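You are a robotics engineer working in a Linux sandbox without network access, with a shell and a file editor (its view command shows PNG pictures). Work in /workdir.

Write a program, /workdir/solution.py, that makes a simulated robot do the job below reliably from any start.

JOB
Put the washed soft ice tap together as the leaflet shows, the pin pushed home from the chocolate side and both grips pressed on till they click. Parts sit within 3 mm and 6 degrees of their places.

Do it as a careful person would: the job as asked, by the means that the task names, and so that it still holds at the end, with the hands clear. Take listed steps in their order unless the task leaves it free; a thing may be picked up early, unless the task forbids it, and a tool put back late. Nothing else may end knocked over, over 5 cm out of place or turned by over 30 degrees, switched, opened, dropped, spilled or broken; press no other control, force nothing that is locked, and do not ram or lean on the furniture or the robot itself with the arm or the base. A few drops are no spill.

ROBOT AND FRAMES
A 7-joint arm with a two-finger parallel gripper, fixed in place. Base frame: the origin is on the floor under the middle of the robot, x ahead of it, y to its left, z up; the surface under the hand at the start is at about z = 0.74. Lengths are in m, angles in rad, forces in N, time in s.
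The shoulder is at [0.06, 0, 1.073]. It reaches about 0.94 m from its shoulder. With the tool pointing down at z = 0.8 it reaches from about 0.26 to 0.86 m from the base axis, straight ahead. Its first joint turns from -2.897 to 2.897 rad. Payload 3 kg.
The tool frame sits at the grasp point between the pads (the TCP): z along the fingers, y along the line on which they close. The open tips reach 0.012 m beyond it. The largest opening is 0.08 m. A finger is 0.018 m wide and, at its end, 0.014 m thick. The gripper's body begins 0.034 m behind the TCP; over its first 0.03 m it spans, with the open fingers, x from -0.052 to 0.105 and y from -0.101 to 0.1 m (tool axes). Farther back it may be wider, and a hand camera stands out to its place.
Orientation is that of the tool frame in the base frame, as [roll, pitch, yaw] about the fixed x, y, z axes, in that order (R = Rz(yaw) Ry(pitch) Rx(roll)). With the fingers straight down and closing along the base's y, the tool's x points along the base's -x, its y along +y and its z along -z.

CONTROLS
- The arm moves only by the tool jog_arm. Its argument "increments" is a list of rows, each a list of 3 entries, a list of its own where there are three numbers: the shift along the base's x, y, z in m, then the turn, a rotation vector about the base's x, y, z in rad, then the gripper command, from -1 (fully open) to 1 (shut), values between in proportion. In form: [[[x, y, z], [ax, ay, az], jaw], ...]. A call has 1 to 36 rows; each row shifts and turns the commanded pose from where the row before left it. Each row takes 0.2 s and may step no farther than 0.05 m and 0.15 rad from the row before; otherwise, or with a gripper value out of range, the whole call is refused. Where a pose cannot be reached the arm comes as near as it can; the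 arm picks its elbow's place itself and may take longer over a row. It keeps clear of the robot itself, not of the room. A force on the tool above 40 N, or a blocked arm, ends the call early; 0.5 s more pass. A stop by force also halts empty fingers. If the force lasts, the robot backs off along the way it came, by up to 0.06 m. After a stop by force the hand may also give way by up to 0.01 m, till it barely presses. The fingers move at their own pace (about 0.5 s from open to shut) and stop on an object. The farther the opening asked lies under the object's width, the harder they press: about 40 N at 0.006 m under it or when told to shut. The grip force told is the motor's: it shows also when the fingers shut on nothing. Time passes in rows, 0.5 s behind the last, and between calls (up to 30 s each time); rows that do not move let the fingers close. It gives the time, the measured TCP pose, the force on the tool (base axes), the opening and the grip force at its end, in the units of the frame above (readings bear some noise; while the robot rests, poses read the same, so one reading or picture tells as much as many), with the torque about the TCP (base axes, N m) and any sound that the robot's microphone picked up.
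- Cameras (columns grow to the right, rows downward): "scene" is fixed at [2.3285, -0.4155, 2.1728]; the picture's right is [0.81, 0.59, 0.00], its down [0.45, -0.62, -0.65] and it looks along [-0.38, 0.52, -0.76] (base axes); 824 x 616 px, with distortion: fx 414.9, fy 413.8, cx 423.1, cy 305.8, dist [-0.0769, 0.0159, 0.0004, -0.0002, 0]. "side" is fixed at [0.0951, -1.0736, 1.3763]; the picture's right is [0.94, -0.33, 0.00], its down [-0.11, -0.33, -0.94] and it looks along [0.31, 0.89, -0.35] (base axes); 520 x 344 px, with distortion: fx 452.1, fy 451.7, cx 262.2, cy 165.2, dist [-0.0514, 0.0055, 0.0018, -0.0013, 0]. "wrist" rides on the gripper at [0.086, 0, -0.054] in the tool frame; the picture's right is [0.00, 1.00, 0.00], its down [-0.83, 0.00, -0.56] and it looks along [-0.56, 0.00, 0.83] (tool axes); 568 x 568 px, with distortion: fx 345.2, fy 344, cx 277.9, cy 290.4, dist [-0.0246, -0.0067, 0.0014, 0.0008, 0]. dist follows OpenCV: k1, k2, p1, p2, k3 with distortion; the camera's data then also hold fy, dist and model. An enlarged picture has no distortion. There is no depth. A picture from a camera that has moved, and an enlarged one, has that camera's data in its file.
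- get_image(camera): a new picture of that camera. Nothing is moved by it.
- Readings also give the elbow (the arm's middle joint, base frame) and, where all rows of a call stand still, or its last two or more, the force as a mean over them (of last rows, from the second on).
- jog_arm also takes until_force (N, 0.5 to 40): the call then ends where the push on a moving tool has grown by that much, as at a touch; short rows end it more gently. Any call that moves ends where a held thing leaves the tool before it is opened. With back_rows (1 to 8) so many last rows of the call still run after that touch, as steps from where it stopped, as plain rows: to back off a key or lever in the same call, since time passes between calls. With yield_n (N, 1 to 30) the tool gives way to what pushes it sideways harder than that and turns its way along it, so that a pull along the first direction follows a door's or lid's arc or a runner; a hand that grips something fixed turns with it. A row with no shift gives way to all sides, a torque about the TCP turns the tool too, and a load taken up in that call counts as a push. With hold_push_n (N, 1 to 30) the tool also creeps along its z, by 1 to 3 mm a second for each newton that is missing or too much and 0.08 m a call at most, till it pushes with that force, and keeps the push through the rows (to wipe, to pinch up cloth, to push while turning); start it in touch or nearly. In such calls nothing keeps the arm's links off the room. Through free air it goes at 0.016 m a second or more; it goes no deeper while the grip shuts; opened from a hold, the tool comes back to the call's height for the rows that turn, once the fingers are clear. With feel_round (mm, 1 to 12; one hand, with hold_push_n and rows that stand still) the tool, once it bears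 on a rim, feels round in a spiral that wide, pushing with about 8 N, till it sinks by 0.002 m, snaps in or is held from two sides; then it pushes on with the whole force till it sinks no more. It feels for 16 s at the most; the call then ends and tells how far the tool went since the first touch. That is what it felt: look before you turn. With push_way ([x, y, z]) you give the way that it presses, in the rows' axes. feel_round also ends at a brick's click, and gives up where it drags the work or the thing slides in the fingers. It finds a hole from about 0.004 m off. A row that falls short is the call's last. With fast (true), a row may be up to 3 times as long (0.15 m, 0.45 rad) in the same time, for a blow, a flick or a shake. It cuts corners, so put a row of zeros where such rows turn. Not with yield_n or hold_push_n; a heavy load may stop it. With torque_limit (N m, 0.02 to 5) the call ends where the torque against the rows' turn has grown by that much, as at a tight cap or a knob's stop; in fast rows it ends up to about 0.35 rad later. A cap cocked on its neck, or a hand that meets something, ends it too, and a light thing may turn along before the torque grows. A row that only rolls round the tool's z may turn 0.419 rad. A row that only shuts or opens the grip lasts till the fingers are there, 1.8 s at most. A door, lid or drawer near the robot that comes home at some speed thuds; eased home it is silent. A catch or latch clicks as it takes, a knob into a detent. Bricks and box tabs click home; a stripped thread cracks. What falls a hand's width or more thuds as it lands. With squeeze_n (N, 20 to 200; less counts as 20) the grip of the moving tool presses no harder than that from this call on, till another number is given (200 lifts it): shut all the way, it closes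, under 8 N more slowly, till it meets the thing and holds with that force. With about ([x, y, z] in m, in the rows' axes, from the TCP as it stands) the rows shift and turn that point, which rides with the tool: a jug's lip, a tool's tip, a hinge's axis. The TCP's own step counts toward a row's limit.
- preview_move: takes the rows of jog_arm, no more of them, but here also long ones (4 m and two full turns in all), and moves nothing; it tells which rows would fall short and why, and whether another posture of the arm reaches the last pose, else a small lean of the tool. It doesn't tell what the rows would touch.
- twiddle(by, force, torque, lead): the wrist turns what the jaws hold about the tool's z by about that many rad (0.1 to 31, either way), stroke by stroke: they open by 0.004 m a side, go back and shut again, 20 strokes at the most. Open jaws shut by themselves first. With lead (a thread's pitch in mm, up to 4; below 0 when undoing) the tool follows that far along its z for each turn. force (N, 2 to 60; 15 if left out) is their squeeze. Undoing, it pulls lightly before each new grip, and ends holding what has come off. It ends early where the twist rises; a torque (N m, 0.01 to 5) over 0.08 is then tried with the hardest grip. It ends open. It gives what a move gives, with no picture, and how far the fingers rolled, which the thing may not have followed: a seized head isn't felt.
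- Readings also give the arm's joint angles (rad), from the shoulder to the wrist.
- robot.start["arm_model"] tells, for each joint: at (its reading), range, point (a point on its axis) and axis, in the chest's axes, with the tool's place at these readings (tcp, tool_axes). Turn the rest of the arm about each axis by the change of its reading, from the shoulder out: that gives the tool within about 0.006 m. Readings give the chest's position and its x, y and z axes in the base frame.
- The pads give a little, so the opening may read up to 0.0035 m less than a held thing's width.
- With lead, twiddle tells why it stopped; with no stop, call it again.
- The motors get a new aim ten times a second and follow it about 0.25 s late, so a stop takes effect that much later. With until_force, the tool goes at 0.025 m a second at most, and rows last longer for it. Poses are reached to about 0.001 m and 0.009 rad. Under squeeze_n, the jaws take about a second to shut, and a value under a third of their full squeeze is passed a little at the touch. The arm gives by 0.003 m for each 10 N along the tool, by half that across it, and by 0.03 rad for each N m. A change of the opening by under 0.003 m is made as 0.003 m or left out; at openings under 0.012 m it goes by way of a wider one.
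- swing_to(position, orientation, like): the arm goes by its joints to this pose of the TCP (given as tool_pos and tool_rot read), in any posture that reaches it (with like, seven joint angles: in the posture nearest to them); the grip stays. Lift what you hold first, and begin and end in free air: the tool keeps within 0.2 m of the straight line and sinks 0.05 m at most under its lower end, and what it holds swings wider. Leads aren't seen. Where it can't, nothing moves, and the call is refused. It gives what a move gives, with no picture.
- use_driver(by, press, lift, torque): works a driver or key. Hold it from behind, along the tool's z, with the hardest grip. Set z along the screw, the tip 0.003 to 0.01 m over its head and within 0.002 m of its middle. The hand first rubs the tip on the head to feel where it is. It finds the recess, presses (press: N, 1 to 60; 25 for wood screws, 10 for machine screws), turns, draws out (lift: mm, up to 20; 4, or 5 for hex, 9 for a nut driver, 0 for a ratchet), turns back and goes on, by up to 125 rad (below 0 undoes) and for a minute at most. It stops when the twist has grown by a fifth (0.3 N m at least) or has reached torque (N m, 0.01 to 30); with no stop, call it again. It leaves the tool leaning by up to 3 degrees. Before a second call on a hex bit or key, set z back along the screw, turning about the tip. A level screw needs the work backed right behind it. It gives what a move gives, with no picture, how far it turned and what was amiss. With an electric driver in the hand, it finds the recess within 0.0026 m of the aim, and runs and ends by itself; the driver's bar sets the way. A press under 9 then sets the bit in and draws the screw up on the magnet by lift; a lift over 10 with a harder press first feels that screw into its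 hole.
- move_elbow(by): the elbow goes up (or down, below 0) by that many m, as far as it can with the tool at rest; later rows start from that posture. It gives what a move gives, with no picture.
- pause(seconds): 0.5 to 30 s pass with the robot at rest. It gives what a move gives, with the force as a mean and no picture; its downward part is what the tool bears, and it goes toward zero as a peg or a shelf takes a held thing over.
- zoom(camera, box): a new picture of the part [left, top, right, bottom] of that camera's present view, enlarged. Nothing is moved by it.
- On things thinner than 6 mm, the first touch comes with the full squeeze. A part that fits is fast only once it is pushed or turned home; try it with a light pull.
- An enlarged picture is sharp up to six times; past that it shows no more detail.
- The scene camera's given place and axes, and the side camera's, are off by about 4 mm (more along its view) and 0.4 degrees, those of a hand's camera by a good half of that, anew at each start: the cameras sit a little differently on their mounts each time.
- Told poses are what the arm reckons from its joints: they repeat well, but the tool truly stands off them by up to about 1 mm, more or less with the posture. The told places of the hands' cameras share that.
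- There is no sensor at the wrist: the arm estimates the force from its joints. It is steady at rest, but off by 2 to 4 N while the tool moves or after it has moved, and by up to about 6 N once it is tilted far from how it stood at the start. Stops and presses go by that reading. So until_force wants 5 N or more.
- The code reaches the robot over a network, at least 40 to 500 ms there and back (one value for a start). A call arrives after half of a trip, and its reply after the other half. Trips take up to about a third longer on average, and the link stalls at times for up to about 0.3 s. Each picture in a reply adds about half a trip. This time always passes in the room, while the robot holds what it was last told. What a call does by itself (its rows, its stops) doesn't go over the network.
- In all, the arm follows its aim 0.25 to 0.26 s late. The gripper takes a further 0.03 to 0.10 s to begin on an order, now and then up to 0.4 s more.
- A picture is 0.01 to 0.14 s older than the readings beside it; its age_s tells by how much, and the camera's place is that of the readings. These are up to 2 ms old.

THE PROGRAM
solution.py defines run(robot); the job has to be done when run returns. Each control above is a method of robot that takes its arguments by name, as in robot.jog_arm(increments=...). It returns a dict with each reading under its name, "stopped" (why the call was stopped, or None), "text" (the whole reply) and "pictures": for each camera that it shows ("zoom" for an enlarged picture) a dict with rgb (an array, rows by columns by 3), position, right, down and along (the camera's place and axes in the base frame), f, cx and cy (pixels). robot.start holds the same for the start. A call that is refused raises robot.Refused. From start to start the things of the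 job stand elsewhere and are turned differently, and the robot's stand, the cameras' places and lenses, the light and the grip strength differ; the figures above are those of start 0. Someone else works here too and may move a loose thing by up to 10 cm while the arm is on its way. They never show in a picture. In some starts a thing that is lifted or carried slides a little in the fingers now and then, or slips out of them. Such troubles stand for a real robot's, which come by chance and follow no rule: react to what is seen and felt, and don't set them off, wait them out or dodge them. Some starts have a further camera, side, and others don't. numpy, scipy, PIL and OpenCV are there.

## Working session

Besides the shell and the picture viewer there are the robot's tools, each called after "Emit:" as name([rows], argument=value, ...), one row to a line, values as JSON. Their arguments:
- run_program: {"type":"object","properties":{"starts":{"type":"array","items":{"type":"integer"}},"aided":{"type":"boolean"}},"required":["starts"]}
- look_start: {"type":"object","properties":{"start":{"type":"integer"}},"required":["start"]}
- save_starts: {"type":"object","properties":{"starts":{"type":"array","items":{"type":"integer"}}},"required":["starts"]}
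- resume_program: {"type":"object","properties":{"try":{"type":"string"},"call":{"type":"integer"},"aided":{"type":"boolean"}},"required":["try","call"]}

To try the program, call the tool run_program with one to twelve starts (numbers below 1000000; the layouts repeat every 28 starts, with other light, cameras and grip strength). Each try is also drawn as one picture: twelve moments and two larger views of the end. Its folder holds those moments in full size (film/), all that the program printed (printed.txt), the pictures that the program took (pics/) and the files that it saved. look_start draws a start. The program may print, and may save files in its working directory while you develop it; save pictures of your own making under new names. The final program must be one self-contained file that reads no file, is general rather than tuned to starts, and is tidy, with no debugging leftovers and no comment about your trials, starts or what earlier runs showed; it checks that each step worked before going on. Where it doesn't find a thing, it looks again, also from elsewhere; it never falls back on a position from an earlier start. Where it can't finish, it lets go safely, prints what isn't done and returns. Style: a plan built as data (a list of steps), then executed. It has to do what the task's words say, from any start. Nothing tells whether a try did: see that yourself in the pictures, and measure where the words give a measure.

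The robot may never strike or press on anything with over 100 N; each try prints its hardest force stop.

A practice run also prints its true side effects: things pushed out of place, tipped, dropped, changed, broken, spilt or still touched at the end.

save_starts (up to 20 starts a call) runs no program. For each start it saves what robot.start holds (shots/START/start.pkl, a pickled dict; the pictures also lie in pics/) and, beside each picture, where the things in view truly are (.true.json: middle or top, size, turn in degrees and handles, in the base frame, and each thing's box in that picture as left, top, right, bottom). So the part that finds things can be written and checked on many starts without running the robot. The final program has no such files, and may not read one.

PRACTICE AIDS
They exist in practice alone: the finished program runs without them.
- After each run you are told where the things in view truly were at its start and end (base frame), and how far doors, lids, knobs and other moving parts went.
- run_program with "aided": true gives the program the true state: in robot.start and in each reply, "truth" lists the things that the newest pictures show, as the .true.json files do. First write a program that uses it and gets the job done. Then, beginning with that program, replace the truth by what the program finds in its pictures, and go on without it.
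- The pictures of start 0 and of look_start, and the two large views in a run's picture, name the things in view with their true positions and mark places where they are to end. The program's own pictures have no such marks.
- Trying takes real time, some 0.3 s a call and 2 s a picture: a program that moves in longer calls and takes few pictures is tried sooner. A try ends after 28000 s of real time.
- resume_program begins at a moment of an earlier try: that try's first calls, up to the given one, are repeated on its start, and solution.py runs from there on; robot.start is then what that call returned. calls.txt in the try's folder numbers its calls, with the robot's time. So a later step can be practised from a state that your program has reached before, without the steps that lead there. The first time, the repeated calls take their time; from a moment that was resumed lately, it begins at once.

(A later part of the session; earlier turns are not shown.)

Emit:
run_program(starts=[18,31,32,33,34,35,37,38,40], aided=true)

```text
start 18: the program ran to its end; ended at 515 s after 240 calls; force stops 0; side effects: none; picture: runs/023_start18/film.png
truly, at the start (base frame, m): soft ice tap block middle [0.409, 0.722, 0.8], turned 116.0 degrees; draw valve middle [0.097, 0.847, 0.752], turned -135.0 degrees; vanilla lever middle [0.509, 0.546, 0.789], turned 84.0 degrees; draw valve middle [0.082, 0.728, 0.752], turned -45.0 degrees; chocolate lever middle [0.412, 0.545, 0.779], turned 49.0 degrees; pivot pin middle [0.479, 0.436, 0.762], turned -52.0 degrees; lever grip middle [0.183, 0.719, 0.764], turned -70.0 degrees; lever grip middle [0.201, 0.772, 0.764], turned 94.0 degrees; lever board middle [0.511, 0.468, 0.752], turned -52.0 degrees
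truly, at the end (base frame, m): soft ice tap block middle [0.408, 0.686, 0.8], turned 137.0 degrees; draw valve middle [0.379, 0.696, 0.827], turned -135.0 degrees; vanilla lever middle [0.433, 0.671, 0.877], turned 137.0 degrees; draw valve middle [0.42, 0.659, 0.827], turned -115.0 degrees; chocolate lever middle [0.391, 0.709, 0.877], turned 137.0 degrees; pivot pin middle [0.417, 0.707, 0.848], turned 137.0 degrees; lever grip middle [0.402, 0.721, 0.92], turned -93.0 degrees; lever grip middle [0.444, 0.683, 0.92], turned -100.0 degrees; soft ice tap leaflet middle [0.55, 0.887, 0.873], turned -49.0 degrees; lever board middle [0.511, 0.468, 0.752], turned -52.0 degrees; valve board middle [0.198, 0.785, 0.751], turned -45.0 degrees
calls 240 cpu 56 real 719

start 31: the program ran to its end; ended at 436 s after 194 calls; force stops 0; side effects: none; picture: runs/023_start31/film.png
truly, at the start (base frame, m): soft ice tap block middle [0.573, 0.156, 0.8], turned 62.0 degrees; draw valve middle [0.515, 0.485, 0.752], turned 0.0 degrees; vanilla lever middle [0.556, -0.034, 0.789], turned 53.0 degrees; draw valve middle [0.6, 0.292, 0.789], turned -15.0 degrees; chocolate lever middle [0.562, -0.098, 0.789], turned -97.0 degrees; pivot pin middle [0.495, -0.065, 0.762], turned -97.0 degrees; lever grip middle [0.391, 0.424, 0.752], turned 89.0 degrees; lever grip middle [0.508, 0.381, 0.764], turned -91.0 degrees; lever board middle [0.54, -0.065, 0.752], turned -97.0 degrees
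truly, at the end (base frame, m): soft ice tap block middle [0.573, 0.156, 0.8], turned 62.0 degrees; draw valve middle [0.576, 0.187, 0.827], turned -149.0 degrees; vanilla lever middle [0.564, 0.129, 0.877], turned 62.0 degrees; draw valve middle [0.549, 0.137, 0.827], turned 86.0 degrees; chocolate lever middle [0.591, 0.178, 0.877], turned 61.0 degrees; pivot pin middle [0.595, 0.153, 0.848], turned 62.0 degrees; lever grip middle [0.605, 0.171, 0.92], turned -141.0 degrees; lever grip middle [0.578, 0.121, 0.92], turned -7.0 degrees; soft ice tap leaflet middle [0.857, 0.188, 0.873], turned -88.0 degrees; lever board middle [0.54, -0.065, 0.752], turned -97.0 degrees; valve board middle [0.545, 0.365, 0.751], turned -90.0 degrees
calls 194 cpu 46 real 624

start 32: the program ran to its end; ended at 678 s after 305 calls; force stops 0; side effects: none; picture: runs/023_start32/film.png
truly, at the start (base frame, m): soft ice tap block middle [0.64, 0.169, 0.8], turned -76.0 degrees; draw valve middle [0.65, 0.445, 0.789], turned -144.0 degrees; vanilla lever middle [0.657, 0.058, 0.748], turned -130.0 degrees; draw valve middle [0.548, 0.389, 0.789], turned 36.0 degrees; chocolate lever middle [0.608, -0.093, 0.789], turned 172.0 degrees; pivot pin middle [0.535, -0.082, 0.762], turned -94.0 degrees; lever grip middle [0.57, 0.332, 0.764], turned 156.0 degrees; lever grip middle [0.746, 0.319, 0.752], turned -107.0 degrees; valve board middle [0.591, 0.389, 0.751], turned -86.0 degrees
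truly, at the end (base frame, m): soft ice tap block middle [0.64, 0.169, 0.8], turned -76.0 degrees; draw valve middle [0.659, 0.145, 0.827], turned -171.0 degrees; vanilla lever middle [0.628, 0.195, 0.877], turned -77.0 degrees; draw valve middle [0.645, 0.2, 0.827], turned 13.0 degrees; chocolate lever middle [0.642, 0.141, 0.877], turned -77.0 degrees; pivot pin middle [0.621, 0.157, 0.848], turned -77.0 degrees; lever grip middle [0.612, 0.191, 0.92], turned 109.0 degrees; lever grip middle [0.626, 0.137, 0.92], turned 169.0 degrees; soft ice tap leaflet middle [0.901, 0.202, 0.873], turned -100.0 degrees; valve board middle [0.591, 0.389, 0.751], turned -86.0 degrees; lever board middle [0.579, -0.08, 0.752], turned -94.0 degrees
slide the chocolate lever onto its valve: the chocolate lever didn't come up
calls 305 cpu 79 real 805

start 33: the program ran to its end; ended at 499 s after 224 calls; force stops 0; side effects: none; picture: runs/023_start33/film.png
truly, at the start (base frame, m): soft ice tap block middle [0.438, 0.616, 0.8], turned -151.0 degrees; draw valve middle [0.295, 0.561, 0.752], turned 45.0 degrees; vanilla lever middle [0.57, 0.43, 0.789], turned -3.0 degrees; draw valve middle [0.173, 0.722, 0.789], turned 27.0 degrees; chocolate lever middle [0.515, 0.397, 0.789], turned -172.0 degrees; pivot pin middle [0.51, 0.329, 0.762], turned -49.0 degrees; lever grip middle [0.178, 0.656, 0.764], turned -157.0 degrees; lever grip middle [0.235, 0.677, 0.764], turned -116.0 degrees
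truly, at the end (base frame, m): soft ice tap block middle [0.486, 0.556, 0.8], turned -154.0 degrees; draw valve middle [0.467, 0.532, 0.827], turned 145.0 degrees; vanilla lever middle [0.509, 0.573, 0.877], turned -153.0 degrees; draw valve middle [0.517, 0.558, 0.827], turned 112.0 degrees; chocolate lever middle [0.459, 0.548, 0.877], turned -154.0 degrees; pivot pin middle [0.47, 0.572, 0.849], turned -154.0 degrees; lever grip middle [0.452, 0.562, 0.92], turned 178.0 degrees; lever grip middle [0.501, 0.587, 0.92], turned -100.0 degrees; soft ice tap leaflet middle [0.587, 0.78, 0.873], turned -43.0 degrees; lever board middle [0.54, 0.363, 0.752], turned -49.0 degrees; valve board middle [0.233, 0.679, 0.751], turned -45.0 degrees
drop a valve into the vanilla bore: the tap block is no longer where it was
calls 223 cpu 54 real 726

start 34: the program ran to its end; ended at 712 s after 338 calls; force stops 0; side effects: none; picture: runs/023_start34/film.png
truly, at the start (base frame, m): soft ice tap block middle [0.392, 0.616, 0.8], turned -108.0 degrees; draw valve middle [0.316, 0.834, 0.752], turned 127.0 degrees; vanilla lever middle [0.52, 0.492, 0.789], turned 43.0 degrees; draw valve middle [0.196, 0.618, 0.752], turned 138.0 degrees; chocolate lever middle [0.595, 0.443, 0.789], turned -144.0 degrees; pivot pin middle [0.514, 0.4, 0.762], turned -40.0 degrees; lever grip middle [0.139, 0.786, 0.752], turned 36.0 degrees; lever grip middle [0.235, 0.736, 0.764], turned -121.0 degrees; lever board middle [0.539, 0.437, 0.752], turned -40.0 degrees; valve board middle [0.233, 0.75, 0.751], turned -45.0 degrees
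truly, at the end (base frame, m): soft ice tap block middle [0.392, 0.616, 0.8], turned -108.0 degrees; draw valve middle [0.395, 0.586, 0.827], turned -131.0 degrees; vanilla lever middle [0.394, 0.645, 0.877], turned -107.0 degrees; draw valve middle [0.412, 0.639, 0.827], turned -26.0 degrees; chocolate lever middle [0.378, 0.591, 0.877], turned -108.0 degrees; pivot pin middle [0.368, 0.615, 0.848], turned -108.0 degrees; lever grip middle [0.363, 0.596, 0.92], turned -44.0 degrees; lever grip middle [0.379, 0.649, 0.92], turned 11.0 degrees; soft ice tap leaflet middle [0.604, 0.838, 0.873], turned -40.0 degrees; valve board middle [0.233, 0.75, 0.751], turned -45.0 degrees; lever board middle [0.539, 0.437, 0.752], turned -40.0 degrees
drop a valve into the vanilla bore: the valve didn't come up
drop a valve into the chocolate bore: the valve is no longer where it was
drop a valve into the chocolate bore: a move was stopped: the held thing left the tool; the commanded pose is now the measured one
slide the vanilla lever onto its valve: a move was stopped: the held thing left the tool; the commanded pose is now the measured one
calls 338 cpu 105 real 960

start 35: the program ran to its end; ended at 487 s after 234 calls; force stops 0; side effects: none; picture: runs/023_start35/film.png
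truly, at the start (base frame, m): soft ice tap block middle [0.451, 0.639, 0.8], turned -149.0 degrees; draw valve middle [0.233, 0.57, 0.752], turned 128.0 degrees; vanilla lever middle [0.62, 0.423, 0.789], turned 115.0 degrees; draw valve middle [0.351, 0.72, 0.789], turned 11.0 degrees; chocolate lever middle [0.505, 0.478, 0.779], turned -54.0 degrees; pivot pin middle [0.552, 0.368, 0.762], turned -45.0 degrees; lever grip middle [0.277, 0.836, 0.752], turned 169.0 degrees; lever grip middle [0.221, 0.749, 0.764], turned -16.0 degrees; lever board middle [0.58, 0.403, 0.752], turned -45.0 degrees
truly, at the end (base frame, m): soft ice tap block middle [0.451, 0.639, 0.8], turned -149.0 degrees; draw valve middle [0.433, 0.614, 0.827], turned -75.0 degrees; vanilla lever middle [0.472, 0.658, 0.877], turned -150.0 degrees; draw valve middle [0.481, 0.643, 0.827], turned 53.0 degrees; chocolate lever middle [0.424, 0.631, 0.877], turned -150.0 degrees; pivot pin middle [0.433, 0.654, 0.848], turned -150.0 degrees; lever grip middle [0.416, 0.644, 0.92], turned 102.0 degrees; lever grip middle [0.464, 0.672, 0.92], turned 0.0 degrees; soft ice tap leaflet middle [0.597, 0.827, 0.873], turned -42.0 degrees; valve board middle [0.273, 0.714, 0.751], turned -47.0 degrees; lever board middle [0.58, 0.403, 0.752], turned -45.0 degrees
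calls 234 cpu 49 real 650

start 37: the program ran to its end; ended at 471 s after 226 calls; force stops 0; side effects: none; picture: runs/023_start37/film.png
truly, at the start (base frame, m): soft ice tap block middle [0.661, 0.138, 0.8], turned 179.0 degrees; draw valve middle [0.618, 0.494, 0.752], turned 1.0 degrees; vanilla lever middle [0.65, -0.091, 0.789], turned -96.0 degrees; draw valve middle [0.722, 0.441, 0.752], turned -92.0 degrees; chocolate lever middle [0.613, -0.123, 0.789], turned -96.0 degrees; pivot pin middle [0.546, -0.092, 0.762], turned -96.0 degrees; lever grip middle [0.663, 0.222, 0.752], turned 146.0 degrees; lever grip middle [0.597, 0.346, 0.764], turned -134.0 degrees; lever board middle [0.59, -0.091, 0.752], turned -96.0 degrees
truly, at the end (base frame, m): soft ice tap block middle [0.661, 0.138, 0.8], turned 179.0 degrees; draw valve middle [0.689, 0.127, 0.827], turned -10.0 degrees; vanilla lever middle [0.688, 0.144, 0.877], turned 180.0 degrees; draw valve middle [0.633, 0.127, 0.827], turned -32.0 degrees; chocolate lever middle [0.632, 0.144, 0.877], turned 179.0 degrees; pivot pin middle [0.653, 0.16, 0.848], turned 179.0 degrees; lever grip middle [0.632, 0.16, 0.92], turned 74.0 degrees; lever grip middle [0.688, 0.16, 0.92], turned 107.0 degrees; soft ice tap leaflet middle [0.923, 0.195, 0.873], turned -95.0 degrees; valve board middle [0.597, 0.368, 0.751], turned -89.0 degrees; lever board middle [0.591, -0.091, 0.752], turned -96.0 degrees
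calls 226 cpu 47 real 624

start 38: the program ran to its end; ended at 392 s after 196 calls; force stops 0; side effects: none; picture: runs/023_start38/film.png
truly, at the start (base frame, m): soft ice tap block middle [0.697, 0.093, 0.8], turned 116.0 degrees; draw valve middle [0.591, 0.329, 0.789], turned 18.0 degrees; vanilla lever middle [0.636, -0.069, 0.789], turned 68.0 degrees; draw valve middle [0.628, 0.257, 0.789], turned -103.0 degrees; chocolate lever middle [0.608, -0.125, 0.789], turned -116.0 degrees; pivot pin middle [0.536, -0.122, 0.762], turned -95.0 degrees; lever grip middle [0.658, 0.307, 0.764], turned -146.0 degrees; lever grip middle [0.514, 0.285, 0.764], turned 56.0 degrees; valve board middle [0.583, 0.321, 0.751], turned -82.0 degrees
truly, at the end (base frame, m): soft ice tap block middle [0.697, 0.093, 0.8], turned 116.0 degrees; draw valve middle [0.674, 0.113, 0.827], turned -5.0 degrees; vanilla lever middle [0.716, 0.07, 0.877], turned 116.0 degrees; draw valve middle [0.699, 0.062, 0.827], turned -107.0 degrees; chocolate lever middle [0.69, 0.121, 0.877], turned 117.0 degrees; pivot pin middle [0.714, 0.109, 0.848], turned 117.0 degrees; lever grip middle [0.704, 0.128, 0.92], turned 160.0 degrees; lever grip middle [0.73, 0.077, 0.92], turned 2.0 degrees; soft ice tap leaflet middle [0.938, 0.086, 0.873], turned -89.0 degrees; lever board middle [0.581, -0.12, 0.752], turned -95.0 degrees; valve board middle [0.583, 0.321, 0.751], turned -82.0 degrees
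calls 196 cpu 41 real 545

start 40: the program ran to its end; ended at 622 s after 302 calls; force stops 0; side effects: none; picture: runs/023_start40/film.png
truly, at the start (base frame, m): soft ice tap block middle [0.464, 0.672, 0.8], turned -175.0 degrees; draw valve middle [0.184, 0.822, 0.779], turned -147.0 degrees; vanilla lever middle [0.522, 0.509, 0.789], turned -31.0 degrees; draw valve middle [0.273, 0.626, 0.752], turned -138.0 degrees; chocolate lever middle [0.587, 0.443, 0.789], turned 138.0 degrees; pivot pin middle [0.517, 0.403, 0.762], turned -45.0 degrees; lever grip middle [0.218, 0.756, 0.764], turned 117.0 degrees; lever grip middle [0.178, 0.712, 0.764], turned -107.0 degrees; lever board middle [0.544, 0.438, 0.752], turned -45.0 degrees
truly, at the end (base frame, m): soft ice tap block middle [0.464, 0.672, 0.8], turned -175.0 degrees; draw valve middle [0.493, 0.663, 0.827], turned -153.0 degrees; vanilla lever middle [0.491, 0.68, 0.877], turned -175.0 degrees; draw valve middle [0.437, 0.658, 0.827], turned -64.0 degrees; chocolate lever middle [0.436, 0.676, 0.877], turned -175.0 degrees; pivot pin middle [0.455, 0.694, 0.848], turned -176.0 degrees; lever grip middle [0.434, 0.692, 0.92], turned -99.0 degrees; lever grip middle [0.49, 0.696, 0.92], turned -64.0 degrees; soft ice tap leaflet middle [0.629, 0.833, 0.873], turned -48.0 degrees; lever board middle [0.545, 0.438, 0.752], turned -45.0 degrees; valve board middle [0.234, 0.749, 0.751], turned -47.0 degrees
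slide the vanilla lever onto its valve: a move was stopped: stopped in row 26: the held thing left the tool; the commanded pose is now the measured one
press a grip onto the chocolate lever: the grip is no longer where it was
calls 301 cpu 74 real 794
```

```bash
cd /workdir; for s in 32 34 40 33; do echo "=== $s"; grep -n "" runs/023_start$s/log.txt | grep -B7 -A1 "TROUBLE" | cut -c1-175 | grep -v "^--"; done | head -120
```

```text
=== 32
205:   146 330s jog_a 1  p[633.  201.1 964.5] F[-0.4  0.2 -1.4] w29.7 g0  
206:   147 333s swing 0  p[610.8 -77.4 876.7] F[-0.1  1.6 -0.3] w29.7 g0  
207:  fit grasp q0.92 at[608.9 -92.7 789.2] tilt0 d[ 0.4  0.3 -0. ][-0.2  0.  -0.2] true[-0.9 -0.3 -0.2]
208:   149 336s jog_a 9 {'until_force': 10} p[610.8 -77.2 841.2] F[-0.5  0.  -0.1] w29.7 g0  
209:   150 341s jog_a 20 {'until_force': 8} p[611.1 -76.9 811. ] F[0.5 0.5 0.5] w29.7 g0  
210:   151 342s jog_a 1  p[611.2 -76.9 811.2] F[0.6 0.2 0.5] w13.5 g27  
211:   152 345s jog_a 12 {'until_force': 15} p[611.3 -76.7 847.4] F[ 0.9  1.1 -3.3] w0.0 g21 stopped in row 10: the held thing left the tool; the commanded pose is now the mea
212:TROUBLE in pick: the chocolate lever didn't come up
213:RECOVER cpu44
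=== 34
53:   46 108s jog_a 1  p[312.8 830.3 902.7] F[ 0.3 -1.1 -1.5] w40.2 g0  
54:   47 112s swing 0  p[139.6 554.3 802.6] F[ 1.9 -2.4  0.9] w40.2 g0  
55:  fit grasp q0.94 at[195.4 617.5 752.1] tilt90 d[-0.5  0.2 -0. ][-0.1 -0.   0. ] true[ 0.6  0.5 -0.1]
56:   49 115s jog_a 9 {'until_force': 10} p[155.4 572.6 778.6] F[ 0.4 -0.4  0.6] w40.2 g0  
57:   50 119s jog_a 20 {'until_force': 8} p[169.5 588.8 757.2] F[ 3.2 -2.7  1. ] w40.2 g0  
58:   51 120s jog_a 1  p[169.4 588.9 757.2] F[ 2.9 -2.8  2. ] w22.8 g30  
59:   52 122s jog_a 12 {'until_force': 15} p[169.6 589.  779.7] F[ 1.7 -1.2 -1.4] w0.0 g22 stopped in row 7: the held thing left the tool; the commanded pose is now the measur
60:TROUBLE in pick: the valve didn't come up
61:RECOVER cpu36
112:  fit is_home q0.87 at[412.  639.2 827.4] tilt0 d[0.1 0.4 0.1][-0.2  0.1 -0. ] true[ 0.   0.8 -0.4]
113:  is_home -> True
114:PICK drop a valve into the chocolate bore cpu51
115:GRASP grasp z[-0.87  0.    0.5 ] p[ 6.  0. 10.] c1.1 reach z[ 0.38  0.32 -0.87] c0.6 o40 cpu51
116:   98 218s jog_a 1  p[431.9 638.7 969.4] F[-0.7  0.1  0. ] w39.8 g0  
117:   99 220s swing 0  p[269.1 795.8 814.4] F[2.1 1.  2.2] w39.8 g0  
118:  fit grasp q0.08 at[316.3 833.4 752. ] tilt90 d[-0.2 -0.2  0. ][ 0.  -0.   0.3] true[ 59.7 -12.4  -0. ]
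119:TROUBLE in grasp: the valve is no longer where it was
120:TROUBLE in pick: the valve is no longer where it was
121:RECOVER cpu51
148:   130 281s jog_a 1  p[351.6 804.3 760. ] F[-0.1  1.6  0.7] w22.6 g30  
149:   131 284s jog_a 12 {'until_force': 15} p[352.2 804.3 804.8] F[ 1.2 -1.  -0.9] w22.6 g30  
150:  fit check_hold q0.86 at[377.1 821.2 796.5] tilt90 d[ 0.2 -0.  -0.1][ 0.  -0.  -0.4] true[-0.1 -0.2  0.5]
151:  fit check_hold q0.86 at[377.1 821.2 796.4] tilt90 d[ 0.2  0.  -0.1][ 0.  -0.  -0.4] true[-0.1 -0.2  0.6]
152:PUT drop a valve into the chocolate bore cpu64
153:   133 288s swing 0  p[297.5 654.5 965.2] F[-0.8 -0.1  0.3] w22.6 g30  
154:   134 292s swing 0  p[303.5 406.9 879.9] F[-1.9  0.6 -1.1] w0.0 g23 the held thing left the tool; the commanded pose is now the measured one {'heard': 'thud'}
155:TROUBLE in put: a move was stopped: the held thing left the tool; the commanded pose is now the measured one
156:RECOVER cpu65
214:   183 395s jog_a 1  p[531.4 480.3 811.9] F[ 0.1 -0.1  0.6] w13.7 g30  
215:   184 398s jog_a 12 {'until_force': 15} p[531.  480.6 857.2] F[-1.5  0.8 -1.6] w13.7 g30  
216:  fit check_hold q0.96 at[519.8 492.3 834.9] tilt0 d[-0.3 -0.2 -0.1][-0.3  0.1  0.1] true[ 0.2  0.7 -0.9]
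217:  fit check_hold q0.96 at[519.7 492.4 834.9] tilt1 d[-0.3 -0.1 -0.1][-0.4 -0.   0.1] true[ 0.3  0.6 -0.9]
218:PUT slide the vanilla lever onto its valve cpu78
219:   186 400s swing 0  p[532.  479.8 947.5] F[-0.4  0.2 -0.5] w13.7 g30  
220:   187 403s swing 0  p[402.6 566.2 958.4] F[-4.3  0.4  0.7] w0.0 g23 the held thing left the tool; the commanded pose is now the measured one {'heard': 'thud'}
221:TROUBLE in put: a move was stopped: the held thing left the tool; the commanded pose is now the measured one
222:RECOVER cpu78
=== 40
152:   113 245s jog_a 12 {'until_force': 15} p[249.4 466.6 846.3] F[ 0.7 -1.   0.1] w13.5 g35  
153:  fit check_hold q0.90 at[242.1 454.4 823.6] tilt1 d[ 0.1  0.4 -0.5][ 0.4 -0.2 -0. ] true[-0.1 -0.4  0.4]
154:  fit check_hold q0.90 at[242.1 454.5 823.6] tilt1 d[ 0.2  0.5 -0.5][ 0.3 -0.2 -0. ] true[-0.1 -0.5  0.4]
155:PUT slide the vanilla lever onto its valve cpu39
156:   115 247s swing 0  p[250.2 466.  885.6] F[ 0.8 -1.1  0.4] w13.5 g35  
157:   REFUSED swing_to it found no way there; nothing moved
158:   116 256s jog_a 36 {'until_force': 15} p[293.9 656.3 917.9] F[ 0.2 -1.2  2.3] w0.0 g28 stopped in row 26: the held thing left the tool; the commanded pose is now the mea
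159:TROUBLE in put: a move was stopped: stopped in row 26: the held thing left the tool; the commanded pose is now the measured one
160:RECOVER cpu39
343:  is_home -> True
344:PICK press a grip onto the chocolate lever cpu61
345:GRASP grasp z[ 0.  0. -1.] p[-0.  0. 19.] c0.0 reach z[-0.  0. -1.] c0.0 o40 cpu62
346:   250 532s jog_a 1  p[ 506.4  658.1 1024. ] F[0.6 0.3 0.8] w40.5 g0  
347:   251 535s swing 0  p[217.6 755.4 874.4] F[ 0.8 -0.6 -0.4] w40.5 g0  
348:   252 536s swing 0  p[218.2 755.9 835.1] F[-0.6 -0.4  0.4] w40.5 g0  
349:  fit grasp q0.10 at[218.2 755.6 764.4] tilt0 d[-0.  0. -0.][-0. -0. -0.] true[-11.2 -39.6  -0.4]
350:TROUBLE in grasp: the grip is no longer where it was
351:TROUBLE in pick: the grip is no longer where it was
352:RECOVER cpu62
=== 33
63:PUT drop a valve into the vanilla bore cpu35
64:   54 129s swing 0  p[468.  617.5 982.1] F[-0.9 -0.1  0.2] w23.0 g27  
65:   55 130s swing 0  p[467.5 619.1 943.2] F[-1.9  0.  -0.9] w23.0 g27  
66:  fit check_hold q0.91 at[467.5 618.7 906.8] tilt0 d[ 0.3 -0.1 -0.6][ 0.1 -0.  -0. ] true[0.5 0.3 0.2]
67:  fit check_hold q0.91 at[467.5 618.7 906.8] tilt0 d[ 0.2 -0.1 -0.7][ 0. -0. -0.] true[0.5 0.3 0.2]
68:INSERT drop a valve into the vanilla bore 0.0 0.032 cpu35
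69:  fit check_block q0.10 at[436.3 615.  799.8] tilt0 d[-0.6 -0.5  0. ][-0.   0.  -0.1] true[ 49.7 -59.    0.2]
70:TROUBLE in insert: the tap block is no longer where it was
71:TROUBLE in put: the tap block is no longer where it was
72:RECOVER cpu35
```

View /workdir/runs/023_start34/film.png

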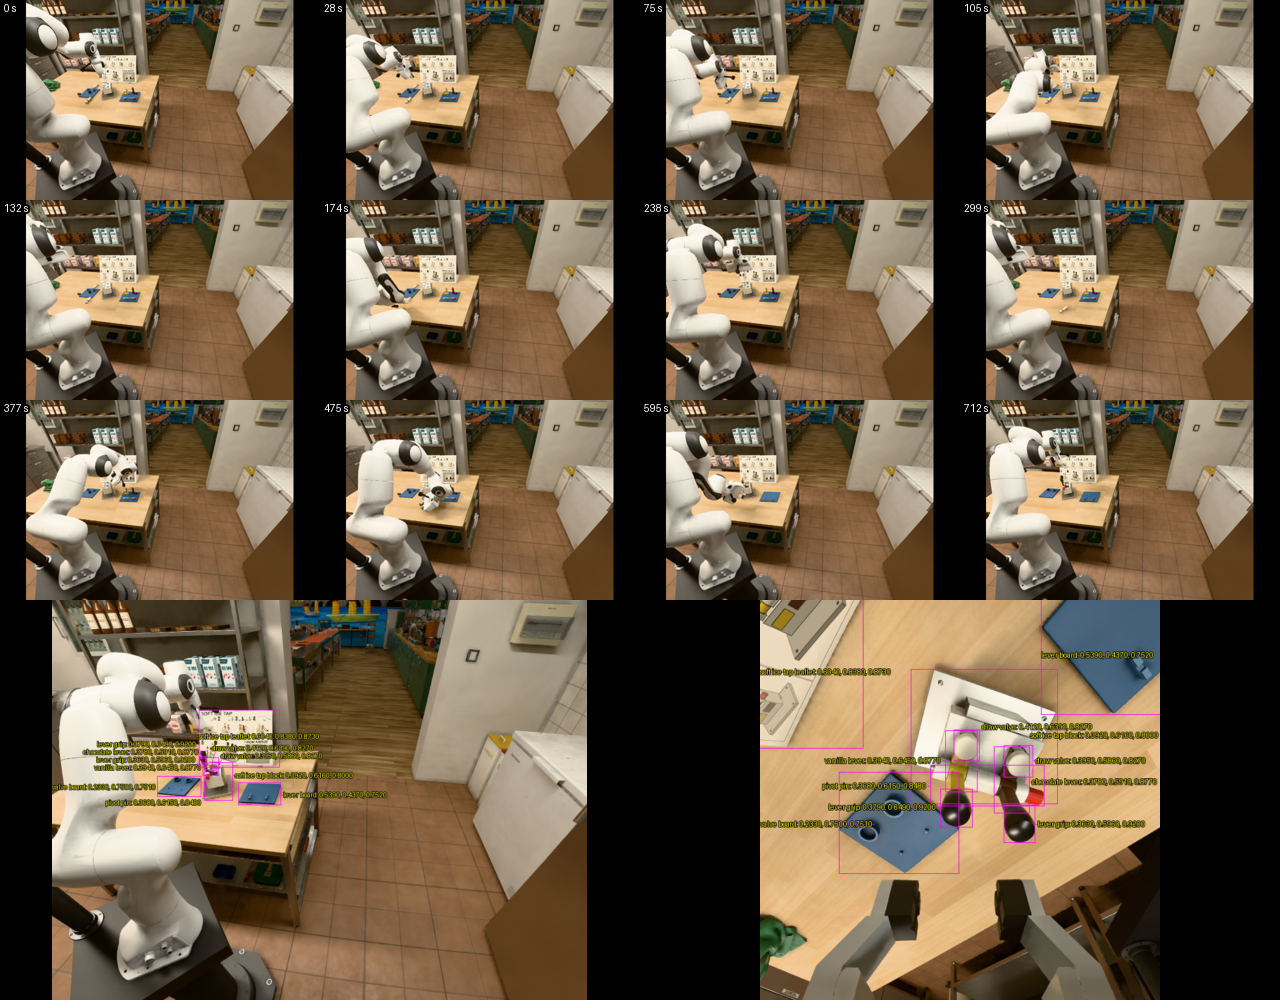

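```bash
cd /workdir; ls runs/023_start34/film; cat runs/023_start34/printed.txt | cut -c1-300; grep -c REFUSED runs/023_*/log.txt; for d in runs/023_*; do echo $d $(grep -c "^SET_DOWN" $d/log.txt) $(grep -c "^PUSH" $d/log.txt) $(grep "press ->" $d/log.txt | awk '{printf "%s ", $3}'); done
```

```text
00_0s.png
01_28s.png
02_75s.png
03_105s.png
04_132s.png
05_174s.png
06_238s.png
07_299s.png
08_377s.png
09_475s.png
10_595s.png
11_712s.png
drop a valve into the vanilla bore: the valve didn't come up
drop a valve into the chocolate bore: the valve is no longer where it was
drop a valve into the chocolate bore: a move was stopped: the held thing left the tool; the commanded pose is now the measured one
slide the vanilla lever onto its valve: a move was stopped: the held thing left the tool; the commanded pose is now the measured one
calls 338 cpu 105 real 960
runs/023_start18/log.txt:0
runs/023_start31/log.txt:0
runs/023_start32/log.txt:0
runs/023_start33/log.txt:1
runs/023_start34/log.txt:0
runs/023_start35/log.txt:0
runs/023_start37/log.txt:0
runs/023_start38/log.txt:0
runs/023_start40/log.txt:1
runs/023_start18 1 0 0.1 0.3 -0.2 -0.3 109.3 0.7 1.9 1.8
runs/023_start31 0 0 -0.0 2.7 -0.3 0.0 -1.1 2.2 0.8
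runs/023_start32 4 0 -0.0 -0.1 0.1 -0.2 0.3 1.3 -0.3
runs/023_start33 0 0 -0.0 0.3 -0.0 -0.1 -0.9 0.9 1.3
runs/023_start34 1 0 -0.3 0.5 -0.5 -0.6 -0.1 1.9 -1.1
runs/023_start35 2 0 -0.8 -0.6 0.0 -0.4 0.6 1.4 0.1
runs/023_start37 1 0 0.3 0.0 -0.1 -0.5 -0.1 1.5 1.2
runs/023_start38 0 0 0.0 -0.1 -0.3 -0.1 0.5 0.6 0.7
runs/023_start40 2 0 -0.5 0.3 -0.6 -0.2 0.6 -0.3 1.5
```

Emit:
run_program(starts=[42,43,44,45,47,48,49,50,51,52,53,54], aided=true)

```text
start 42: the program ran to its end; ended at 414 s after 198 calls; force stops 0; side effects: none; picture: runs/024_start42/film.png
truly, at the start (base frame, m): soft ice tap block middle [0.698, 0.303, 0.8], turned -50.0 degrees; draw valve middle [0.602, 0.562, 0.789], turned -173.0 degrees; vanilla lever middle [0.655, 0.126, 0.789], turned -31.0 degrees; draw valve middle [0.654, 0.505, 0.789], turned -160.0 degrees; chocolate lever middle [0.641, 0.021, 0.789], turned 115.0 degrees; pivot pin middle [0.55, 0.06, 0.762], turned -94.0 degrees; lever grip middle [0.52, 0.414, 0.752], turned -80.0 degrees; lever grip middle [0.553, 0.535, 0.764], turned -111.0 degrees; lever board middle [0.595, 0.062, 0.752], turned -94.0 degrees
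truly, at the end (base frame, m): soft ice tap block middle [0.698, 0.303, 0.8], turned -50.0 degrees; draw valve middle [0.69, 0.333, 0.827], turned 167.0 degrees; vanilla lever middle [0.675, 0.322, 0.877], turned -50.0 degrees; draw valve middle [0.725, 0.29, 0.827], turned -152.0 degrees; chocolate lever middle [0.712, 0.279, 0.877], turned -50.0 degrees; pivot pin middle [0.687, 0.284, 0.848], turned -50.0 degrees; lever grip middle [0.7, 0.269, 0.92], turned 180.0 degrees; lever grip middle [0.663, 0.311, 0.92], turned -12.0 degrees; soft ice tap leaflet middle [0.933, 0.318, 0.873], turned -93.0 degrees; valve board middle [0.601, 0.515, 0.751], turned -87.0 degrees; lever board middle [0.595, 0.062, 0.752], turned -94.0 degrees
calls 198 cpu 55 real 662

start 43: the program ran to its end; ended at 476 s after 207 calls; force stops 0; side effects: none; picture: runs/024_start43/film.png
truly, at the start (base frame, m): soft ice tap block middle [0.526, 0.644, 0.8], turned 119.0 degrees; draw valve middle [0.308, 0.839, 0.789], turned -81.0 degrees; vanilla lever middle [0.57, 0.457, 0.789], turned -93.0 degrees; draw valve middle [0.327, 0.716, 0.789], turned -53.0 degrees; chocolate lever middle [0.642, 0.436, 0.789], turned 97.0 degrees; pivot pin middle [0.592, 0.379, 0.762], turned -37.0 degrees; lever grip middle [0.389, 0.685, 0.752], turned -133.0 degrees; lever grip middle [0.13, 0.777, 0.752], turned 66.0 degrees
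truly, at the end (base frame, m): soft ice tap block middle [0.521, 0.609, 0.8], turned 129.0 degrees; draw valve middle [0.308, 0.839, 0.789], turned -81.0 degrees; vanilla lever middle [0.57, 0.457, 0.789], turned -93.0 degrees; draw valve middle [0.529, 0.58, 0.827], turned -46.0 degrees; chocolate lever middle [0.642, 0.436, 0.789], turned 97.0 degrees; pivot pin middle [0.592, 0.379, 0.762], turned -37.0 degrees; lever grip middle [0.389, 0.685, 0.752], turned -133.0 degrees; lever grip middle [0.13, 0.777, 0.752], turned 66.0 degrees; lever board middle [0.615, 0.418, 0.752], turned -37.0 degrees
drop a valve into the chocolate bore: the valve can't be taken where it lies
drop a valve into the chocolate bore: the valve can't be taken where it lies
drop a valve into the chocolate bore: the valve can't be taken where it lies
drop a valve into the chocolate bore: the valve can't be taken where it lies
drop a valve into the chocolate bore: the valve can't be taken where it lies
drop a valve into the chocolate bore: the valve can't be taken where it lies
drop a valve into the chocolate bore: the valve can't be taken where it lies
Not done: drop a valve into the chocolate bore; slide the vanilla lever onto its valve; slide the chocolate lever onto its valve; push the pin home from the chocolate side; press a grip onto the vanilla lever; press a grip onto the chocolate lever
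calls 207 cpu 136 real 764

start 44: the program ran to its end; ended at 562 s after 230 calls; force stops 0; side effects: none; picture: runs/024_start44/film.png
truly, at the start (base frame, m): soft ice tap block middle [0.699, 0.321, 0.8], turned -10.0 degrees; draw valve middle [0.65, 0.572, 0.789], turned -72.0 degrees; vanilla lever middle [0.497, 0.223, 0.748], turned -35.0 degrees; draw valve middle [0.593, 0.464, 0.789], turned -92.0 degrees; chocolate lever middle [0.607, 0.085, 0.789], turned -103.0 degrees; pivot pin middle [0.535, 0.064, 0.762], turned -81.0 degrees; lever grip middle [0.554, 0.52, 0.764], turned 102.0 degrees; lever grip middle [0.563, 0.568, 0.764], turned 2.0 degrees; lever board middle [0.578, 0.076, 0.752], turned -81.0 degrees
truly, at the end (base frame, m): soft ice tap block middle [0.664, 0.32, 0.8], turned -33.0 degrees; draw valve middle [0.694, 0.315, 0.827], turned -114.0 degrees; vanilla lever middle [0.637, 0.331, 0.877], turned -33.0 degrees; draw valve middle [0.646, 0.346, 0.827], turned -92.0 degrees; chocolate lever middle [0.684, 0.301, 0.877], turned -33.0 degrees; pivot pin middle [0.658, 0.298, 0.848], turned -33.0 degrees; lever grip middle [0.628, 0.318, 0.92], turned 129.0 degrees; lever grip middle [0.676, 0.287, 0.92], turned 19.0 degrees; soft ice tap leaflet middle [0.926, 0.296, 0.873], turned -85.0 degrees; valve board middle [0.587, 0.512, 0.751], turned -93.0 degrees; lever board middle [0.578, 0.077, 0.752], turned -81.0 degrees
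calls 230 cpu 68 real 828

start 45: the program ran to its end; ended at 570 s after 237 calls; force stops 0; side effects: none; picture: runs/024_start45/film.png
truly, at the start (base frame, m): soft ice tap block middle [0.389, 0.584, 0.8], turned -167.0 degrees; draw valve middle [0.254, 0.67, 0.789], turned 137.0 degrees; vanilla lever middle [0.511, 0.489, 0.789], turned -91.0 degrees; draw valve middle [0.083, 0.66, 0.752], turned 136.0 degrees; chocolate lever middle [0.556, 0.425, 0.789], turned -78.0 degrees; pivot pin middle [0.482, 0.368, 0.762], turned -45.0 degrees; lever grip middle [0.106, 0.801, 0.754], turned -130.0 degrees; lever grip middle [0.163, 0.589, 0.754], turned 169.0 degrees; lever board middle [0.509, 0.403, 0.752], turned -45.0 degrees
truly, at the end (base frame, m): soft ice tap block middle [0.389, 0.584, 0.8], turned -167.0 degrees; draw valve middle [0.419, 0.579, 0.827], turned 160.0 degrees; vanilla lever middle [0.414, 0.596, 0.877], turned -167.0 degrees; draw valve middle [0.365, 0.566, 0.827], turned -19.0 degrees; chocolate lever middle [0.36, 0.584, 0.877], turned -167.0 degrees; pivot pin middle [0.376, 0.604, 0.848], turned -167.0 degrees; lever grip middle [0.411, 0.611, 0.92], turned -58.0 degrees; lever grip middle [0.357, 0.599, 0.92], turned 17.0 degrees; soft ice tap leaflet middle [0.549, 0.794, 0.873], turned -43.0 degrees; lever board middle [0.509, 0.403, 0.752], turned -45.0 degrees; valve board middle [0.198, 0.714, 0.751], turned -45.0 degrees
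calls 236 cpu 79 real 859

start 47: the program ran to its end; ended at 538 s after 231 calls; force stops 0; side effects: none; picture: runs/024_start47/film.png
truly, at the start (base frame, m): soft ice tap block middle [0.65, 0.214, 0.8], turned -166.0 degrees; draw valve middle [0.593, 0.411, 0.789], turned 25.0 degrees; vanilla lever middle [0.607, -0.088, 0.789], turned -111.0 degrees; draw valve middle [0.663, 0.407, 0.789], turned -62.0 degrees; chocolate lever middle [0.582, 0.11, 0.756], turned 85.0 degrees; pivot pin middle [0.551, -0.031, 0.762], turned -90.0 degrees; lever grip middle [0.588, 0.572, 0.752], turned 177.0 degrees; lever grip middle [0.526, 0.439, 0.764], turned 160.0 degrees; lever board middle [0.595, -0.025, 0.752], turned -90.0 degrees
truly, at the end (base frame, m): soft ice tap block middle [0.65, 0.214, 0.8], turned -166.0 degrees; draw valve middle [0.681, 0.209, 0.827], turned 77.0 degrees; vanilla lever middle [0.676, 0.226, 0.877], turned -167.0 degrees; draw valve middle [0.627, 0.195, 0.827], turned -8.0 degrees; chocolate lever middle [0.622, 0.213, 0.877], turned -167.0 degrees; pivot pin middle [0.637, 0.233, 0.848], turned -166.0 degrees; lever grip middle [0.618, 0.228, 0.92], turned -76.0 degrees; lever grip middle [0.672, 0.242, 0.92], turned 42.0 degrees; soft ice tap leaflet middle [0.912, 0.223, 0.873], turned -84.0 degrees; valve board middle [0.595, 0.415, 0.751], turned -90.0 degrees; lever board middle [0.595, -0.025, 0.752], turned -90.0 degrees
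calls 230 cpu 58 real 807

start 48: the program ran to its end; ended at 484 s after 240 calls; force stops 0; side effects: none; picture: runs/024_start48/film.png
truly, at the start (base frame, m): soft ice tap block middle [0.394, 0.542, 0.8], turned -120.0 degrees; draw valve middle [0.246, 0.573, 0.752], turned 141.0 degrees; vanilla lever middle [0.594, 0.471, 0.789], turned -49.0 degrees; draw valve middle [0.329, 0.671, 0.789], turned 145.0 degrees; chocolate lever middle [0.637, 0.413, 0.789], turned -56.0 degrees; pivot pin middle [0.557, 0.362, 0.762], turned -50.0 degrees; lever grip middle [0.365, 0.723, 0.764], turned -43.0 degrees; lever grip middle [0.222, 0.689, 0.764], turned -158.0 degrees
truly, at the end (base frame, m): soft ice tap block middle [0.477, 0.581, 0.8], turned -122.0 degrees; draw valve middle [0.472, 0.551, 0.827], turned 7.0 degrees; vanilla lever middle [0.487, 0.608, 0.877], turned -122.0 degrees; draw valve middle [0.502, 0.598, 0.827], turned -126.0 degrees; chocolate lever middle [0.457, 0.561, 0.877], turned -123.0 degrees; pivot pin middle [0.454, 0.586, 0.848], turned -123.0 degrees; lever grip middle [0.474, 0.617, 0.92], turned -25.0 degrees; lever grip middle [0.444, 0.57, 0.92], turned 169.0 degrees; soft ice tap leaflet middle [0.61, 0.815, 0.873], turned -49.0 degrees; valve board middle [0.269, 0.714, 0.751], turned -45.0 degrees; lever board middle [0.587, 0.395, 0.752], turned -50.0 degrees
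drop a valve into the vanilla bore: the tap block is no longer where it was
calls 240 cpu 91 real 868

start 49: the program ran to its end; ended at 466 s after 204 calls; force stops 0; side effects: none; picture: runs/024_start49/film.png
truly, at the start (base frame, m): soft ice tap block middle [0.623, 0.087, 0.8], turned -16.0 degrees; draw valve middle [0.602, 0.345, 0.789], turned 37.0 degrees; vanilla lever middle [0.604, -0.113, 0.789], turned 4.0 degrees; draw valve middle [0.554, 0.244, 0.789], turned -151.0 degrees; chocolate lever middle [0.667, -0.164, 0.789], turned -130.0 degrees; pivot pin middle [0.544, -0.143, 0.762], turned -82.0 degrees; lever grip middle [0.585, 0.294, 0.764], turned 87.0 degrees; lever grip middle [0.69, 0.311, 0.752], turned 92.0 degrees; lever board middle [0.587, -0.131, 0.752], turned -82.0 degrees
truly, at the end (base frame, m): soft ice tap block middle [0.623, 0.087, 0.8], turned -16.0 degrees; draw valve middle [0.653, 0.091, 0.827], turned 52.0 degrees; vanilla lever middle [0.594, 0.089, 0.877], turned -17.0 degrees; draw valve middle [0.6, 0.107, 0.827], turned -128.0 degrees; chocolate lever middle [0.648, 0.074, 0.877], turned -16.0 degrees; pivot pin middle [0.624, 0.064, 0.848], turned -16.0 degrees; lever grip middle [0.589, 0.074, 0.92], turned 148.0 degrees; lever grip middle [0.643, 0.059, 0.92], turned 119.0 degrees; lever board middle [0.587, -0.131, 0.752], turned -82.0 degrees; soft ice tap leaflet middle [0.904, 0.107, 0.873], turned -82.0 degrees; valve board middle [0.595, 0.315, 0.751], turned -90.0 degrees
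calls 204 cpu 61 real 721

start 50: the program ran to its end; ended at 482 s after 229 calls; force stops 0; side effects: none; picture: runs/024_start50/film.png
truly, at the start (base frame, m): soft ice tap block middle [0.607, 0.193, 0.8], turned -63.0 degrees; draw valve middle [0.623, 0.53, 0.752], turned -1.0 degrees; vanilla lever middle [0.612, 0.045, 0.789], turned -47.0 degrees; draw valve middle [0.712, 0.441, 0.752], turned -91.0 degrees; chocolate lever middle [0.611, -0.044, 0.789], turned -69.0 degrees; pivot pin middle [0.551, -0.032, 0.762], turned -85.0 degrees; lever grip middle [0.662, 0.383, 0.764], turned -89.0 degrees; lever grip middle [0.569, 0.483, 0.764], turned 42.0 degrees; valve board middle [0.59, 0.409, 0.751], turned -91.0 degrees
truly, at the end (base frame, m): soft ice tap block middle [0.607, 0.193, 0.8], turned -63.0 degrees; draw valve middle [0.605, 0.224, 0.827], turned 31.0 degrees; vanilla lever middle [0.589, 0.215, 0.877], turned -64.0 degrees; draw valve middle [0.631, 0.174, 0.827], turned -89.0 degrees; chocolate lever middle [0.615, 0.165, 0.877], turned -63.0 degrees; pivot pin middle [0.591, 0.176, 0.848], turned -63.0 degrees; lever grip middle [0.6, 0.158, 0.92], turned -71.0 degrees; lever grip middle [0.575, 0.208, 0.92], turned 19.0 degrees; valve board middle [0.59, 0.409, 0.751], turned -91.0 degrees; lever board middle [0.594, -0.023, 0.752], turned -85.0 degrees; soft ice tap leaflet middle [0.906, 0.192, 0.873], turned -99.0 degrees
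calls 229 cpu 62 real 765

start 51: the program ran to its end; ended at 599 s after 289 calls; force stops 0; side effects: none; picture: runs/024_start51/film.png
truly, at the start (base frame, m): soft ice tap block middle [0.415, 0.597, 0.8], turned 154.0 degrees; draw valve middle [0.151, 0.693, 0.789], turned 31.0 degrees; vanilla lever middle [0.492, 0.436, 0.789], turned 70.0 degrees; draw valve middle [0.26, 0.727, 0.789], turned -95.0 degrees; chocolate lever middle [0.509, 0.479, 0.789], turned 43.0 degrees; pivot pin middle [0.481, 0.368, 0.762], turned -45.0 degrees; lever grip middle [0.21, 0.804, 0.764], turned -17.0 degrees; lever grip middle [0.168, 0.643, 0.764], turned 119.0 degrees; lever board middle [0.509, 0.403, 0.752], turned -45.0 degrees
truly, at the end (base frame, m): soft ice tap block middle [0.415, 0.597, 0.8], turned 154.0 degrees; draw valve middle [0.435, 0.574, 0.827], turned 65.0 degrees; vanilla lever middle [0.442, 0.59, 0.877], turned 154.0 degrees; draw valve middle [0.384, 0.599, 0.827], turned -81.0 degrees; chocolate lever middle [0.392, 0.614, 0.877], turned 154.0 degrees; pivot pin middle [0.418, 0.62, 0.848], turned 154.0 degrees; lever grip middle [0.399, 0.629, 0.92], turned -173.0 degrees; lever grip middle [0.449, 0.604, 0.92], turned 102.0 degrees; soft ice tap leaflet middle [0.547, 0.788, 0.873], turned -51.0 degrees; lever board middle [0.509, 0.403, 0.752], turned -45.0 degrees; valve board middle [0.185, 0.73, 0.751], turned -65.0 degrees
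push the pin home from the chocolate side: a move was stopped: the held thing left the tool; the commanded pose is now the measured one
calls 288 cpu 100 real 930

start 52: the program ran to its end; ended at 435 s after 196 calls; force stops 0; side effects: none; picture: runs/024_start52/film.png
truly, at the start (base frame, m): soft ice tap block middle [0.28, 0.66, 0.8], turned -175.0 degrees; draw valve middle [-0.019, 0.736, 0.752], turned -44.0 degrees; vanilla lever middle [0.493, 0.519, 0.789], turned -145.0 degrees; draw valve middle [0.194, 0.821, 0.789], turned 14.0 degrees; chocolate lever middle [0.414, 0.597, 0.779], turned -59.0 degrees; pivot pin middle [0.423, 0.428, 0.762], turned -44.0 degrees; lever grip middle [0.123, 0.692, 0.764], turned 30.0 degrees; lever grip middle [0.167, 0.731, 0.764], turned -134.0 degrees; lever board middle [0.449, 0.464, 0.752], turned -44.0 degrees
truly, at the end (base frame, m): soft ice tap block middle [0.28, 0.66, 0.8], turned -175.0 degrees; draw valve middle [0.253, 0.646, 0.827], turned 116.0 degrees; vanilla lever middle [0.308, 0.667, 0.877], turned -176.0 degrees; draw valve middle [0.309, 0.65, 0.827], turned 8.0 degrees; chocolate lever middle [0.252, 0.663, 0.877], turned -175.0 degrees; pivot pin middle [0.271, 0.681, 0.848], turned -175.0 degrees; lever grip middle [0.307, 0.683, 0.92], turned 15.0 degrees; lever grip middle [0.251, 0.679, 0.92], turned 92.0 degrees; soft ice tap leaflet middle [0.457, 0.878, 0.873], turned -50.0 degrees; valve board middle [0.127, 0.785, 0.751], turned -45.0 degrees; lever board middle [0.449, 0.464, 0.752], turned -44.0 degrees
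calls 196 cpu 56 real 685

start 53: the program ran to its end; ended at 754 s after 373 calls; force stops 0; side effects: none; picture: runs/024_start53/film.png
truly, at the start (base frame, m): soft ice tap block middle [0.32, 0.614, 0.8], turned -159.0 degrees; draw valve middle [0.123, 0.687, 0.752], turned 136.0 degrees; vanilla lever middle [0.488, 0.494, 0.789], turned 61.0 degrees; draw valve middle [0.197, 0.79, 0.789], turned -26.0 degrees; chocolate lever middle [0.551, 0.513, 0.789], turned 164.0 degrees; pivot pin middle [0.491, 0.43, 0.762], turned -38.0 degrees; lever grip middle [0.122, 0.77, 0.764], turned 23.0 degrees; lever grip middle [0.163, 0.834, 0.764], turned 175.0 degrees; lever board middle [0.514, 0.469, 0.752], turned -38.0 degrees
truly, at the end (base frame, m): soft ice tap block middle [0.32, 0.614, 0.8], turned -159.0 degrees; draw valve middle [0.298, 0.592, 0.827], turned -80.0 degrees; vanilla lever middle [0.344, 0.629, 0.877], turned -158.0 degrees; draw valve middle [0.351, 0.613, 0.827], turned 54.0 degrees; chocolate lever middle [0.292, 0.609, 0.877], turned -159.0 degrees; pivot pin middle [0.305, 0.632, 0.848], turned -159.0 degrees; lever grip middle [0.338, 0.644, 0.92], turned 135.0 degrees; lever grip middle [0.286, 0.624, 0.92], turned 110.0 degrees; lever board middle [0.514, 0.469, 0.752], turned -38.0 degrees; valve board middle [0.198, 0.785, 0.751], turned -45.0 degrees; soft ice tap leaflet middle [0.526, 0.889, 0.873], turned -44.0 degrees
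drop a valve into the vanilla bore: a move was stopped: the held thing left the tool; the commanded pose is now the measured one
press a grip onto the chocolate lever: the grip won't go in
press a grip onto the chocolate lever: the grip can't be put anywhere as it is held
press a grip onto the chocolate lever: the grip can't be put anywhere as it is held
press a grip onto the chocolate lever: the grip can't be put anywhere as it is held
press a grip onto the chocolate lever: the grip can't be put anywhere as it is held
press a grip onto the chocolate lever: the grip can't be put anywhere as it is held
calls 373 cpu 134 real 1144

start 54: the program ran to its end; ended at 470 s after 217 calls; force stops 0; side effects: none; picture: runs/024_start54/film.png
truly, at the start (base frame, m): soft ice tap block middle [0.658, 0.144, 0.8], turned 58.0 degrees; draw valve middle [0.712, 0.396, 0.752], turned 92.0 degrees; vanilla lever middle [0.626, -0.009, 0.789], turned 162.0 degrees; draw valve middle [0.63, 0.482, 0.752], turned 2.0 degrees; chocolate lever middle [0.668, -0.097, 0.789], turned -2.0 degrees; pivot pin middle [0.551, -0.081, 0.762], turned -90.0 degrees; lever grip middle [0.47, 0.23, 0.752], turned -53.0 degrees; lever grip middle [0.552, 0.415, 0.764], turned -137.0 degrees; lever board middle [0.595, -0.075, 0.752], turned -90.0 degrees; valve board middle [0.595, 0.365, 0.751], turned -90.0 degrees
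truly, at the end (base frame, m): soft ice tap block middle [0.658, 0.144, 0.8], turned 58.0 degrees; draw valve middle [0.663, 0.175, 0.827], turned 61.0 degrees; vanilla lever middle [0.648, 0.118, 0.877], turned 58.0 degrees; draw valve middle [0.633, 0.127, 0.827], turned 114.0 degrees; chocolate lever middle [0.677, 0.165, 0.877], turned 57.0 degrees; pivot pin middle [0.68, 0.139, 0.849], turned 58.0 degrees; lever grip middle [0.691, 0.157, 0.92], turned 37.0 degrees; lever grip middle [0.661, 0.109, 0.92], turned -108.0 degrees; soft ice tap leaflet middle [0.916, 0.214, 0.873], turned -94.0 degrees; lever board middle [0.595, -0.075, 0.752], turned -90.0 degrees; valve board middle [0.595, 0.365, 0.751], turned -90.0 degrees
calls 217 cpu 56 real 710
```

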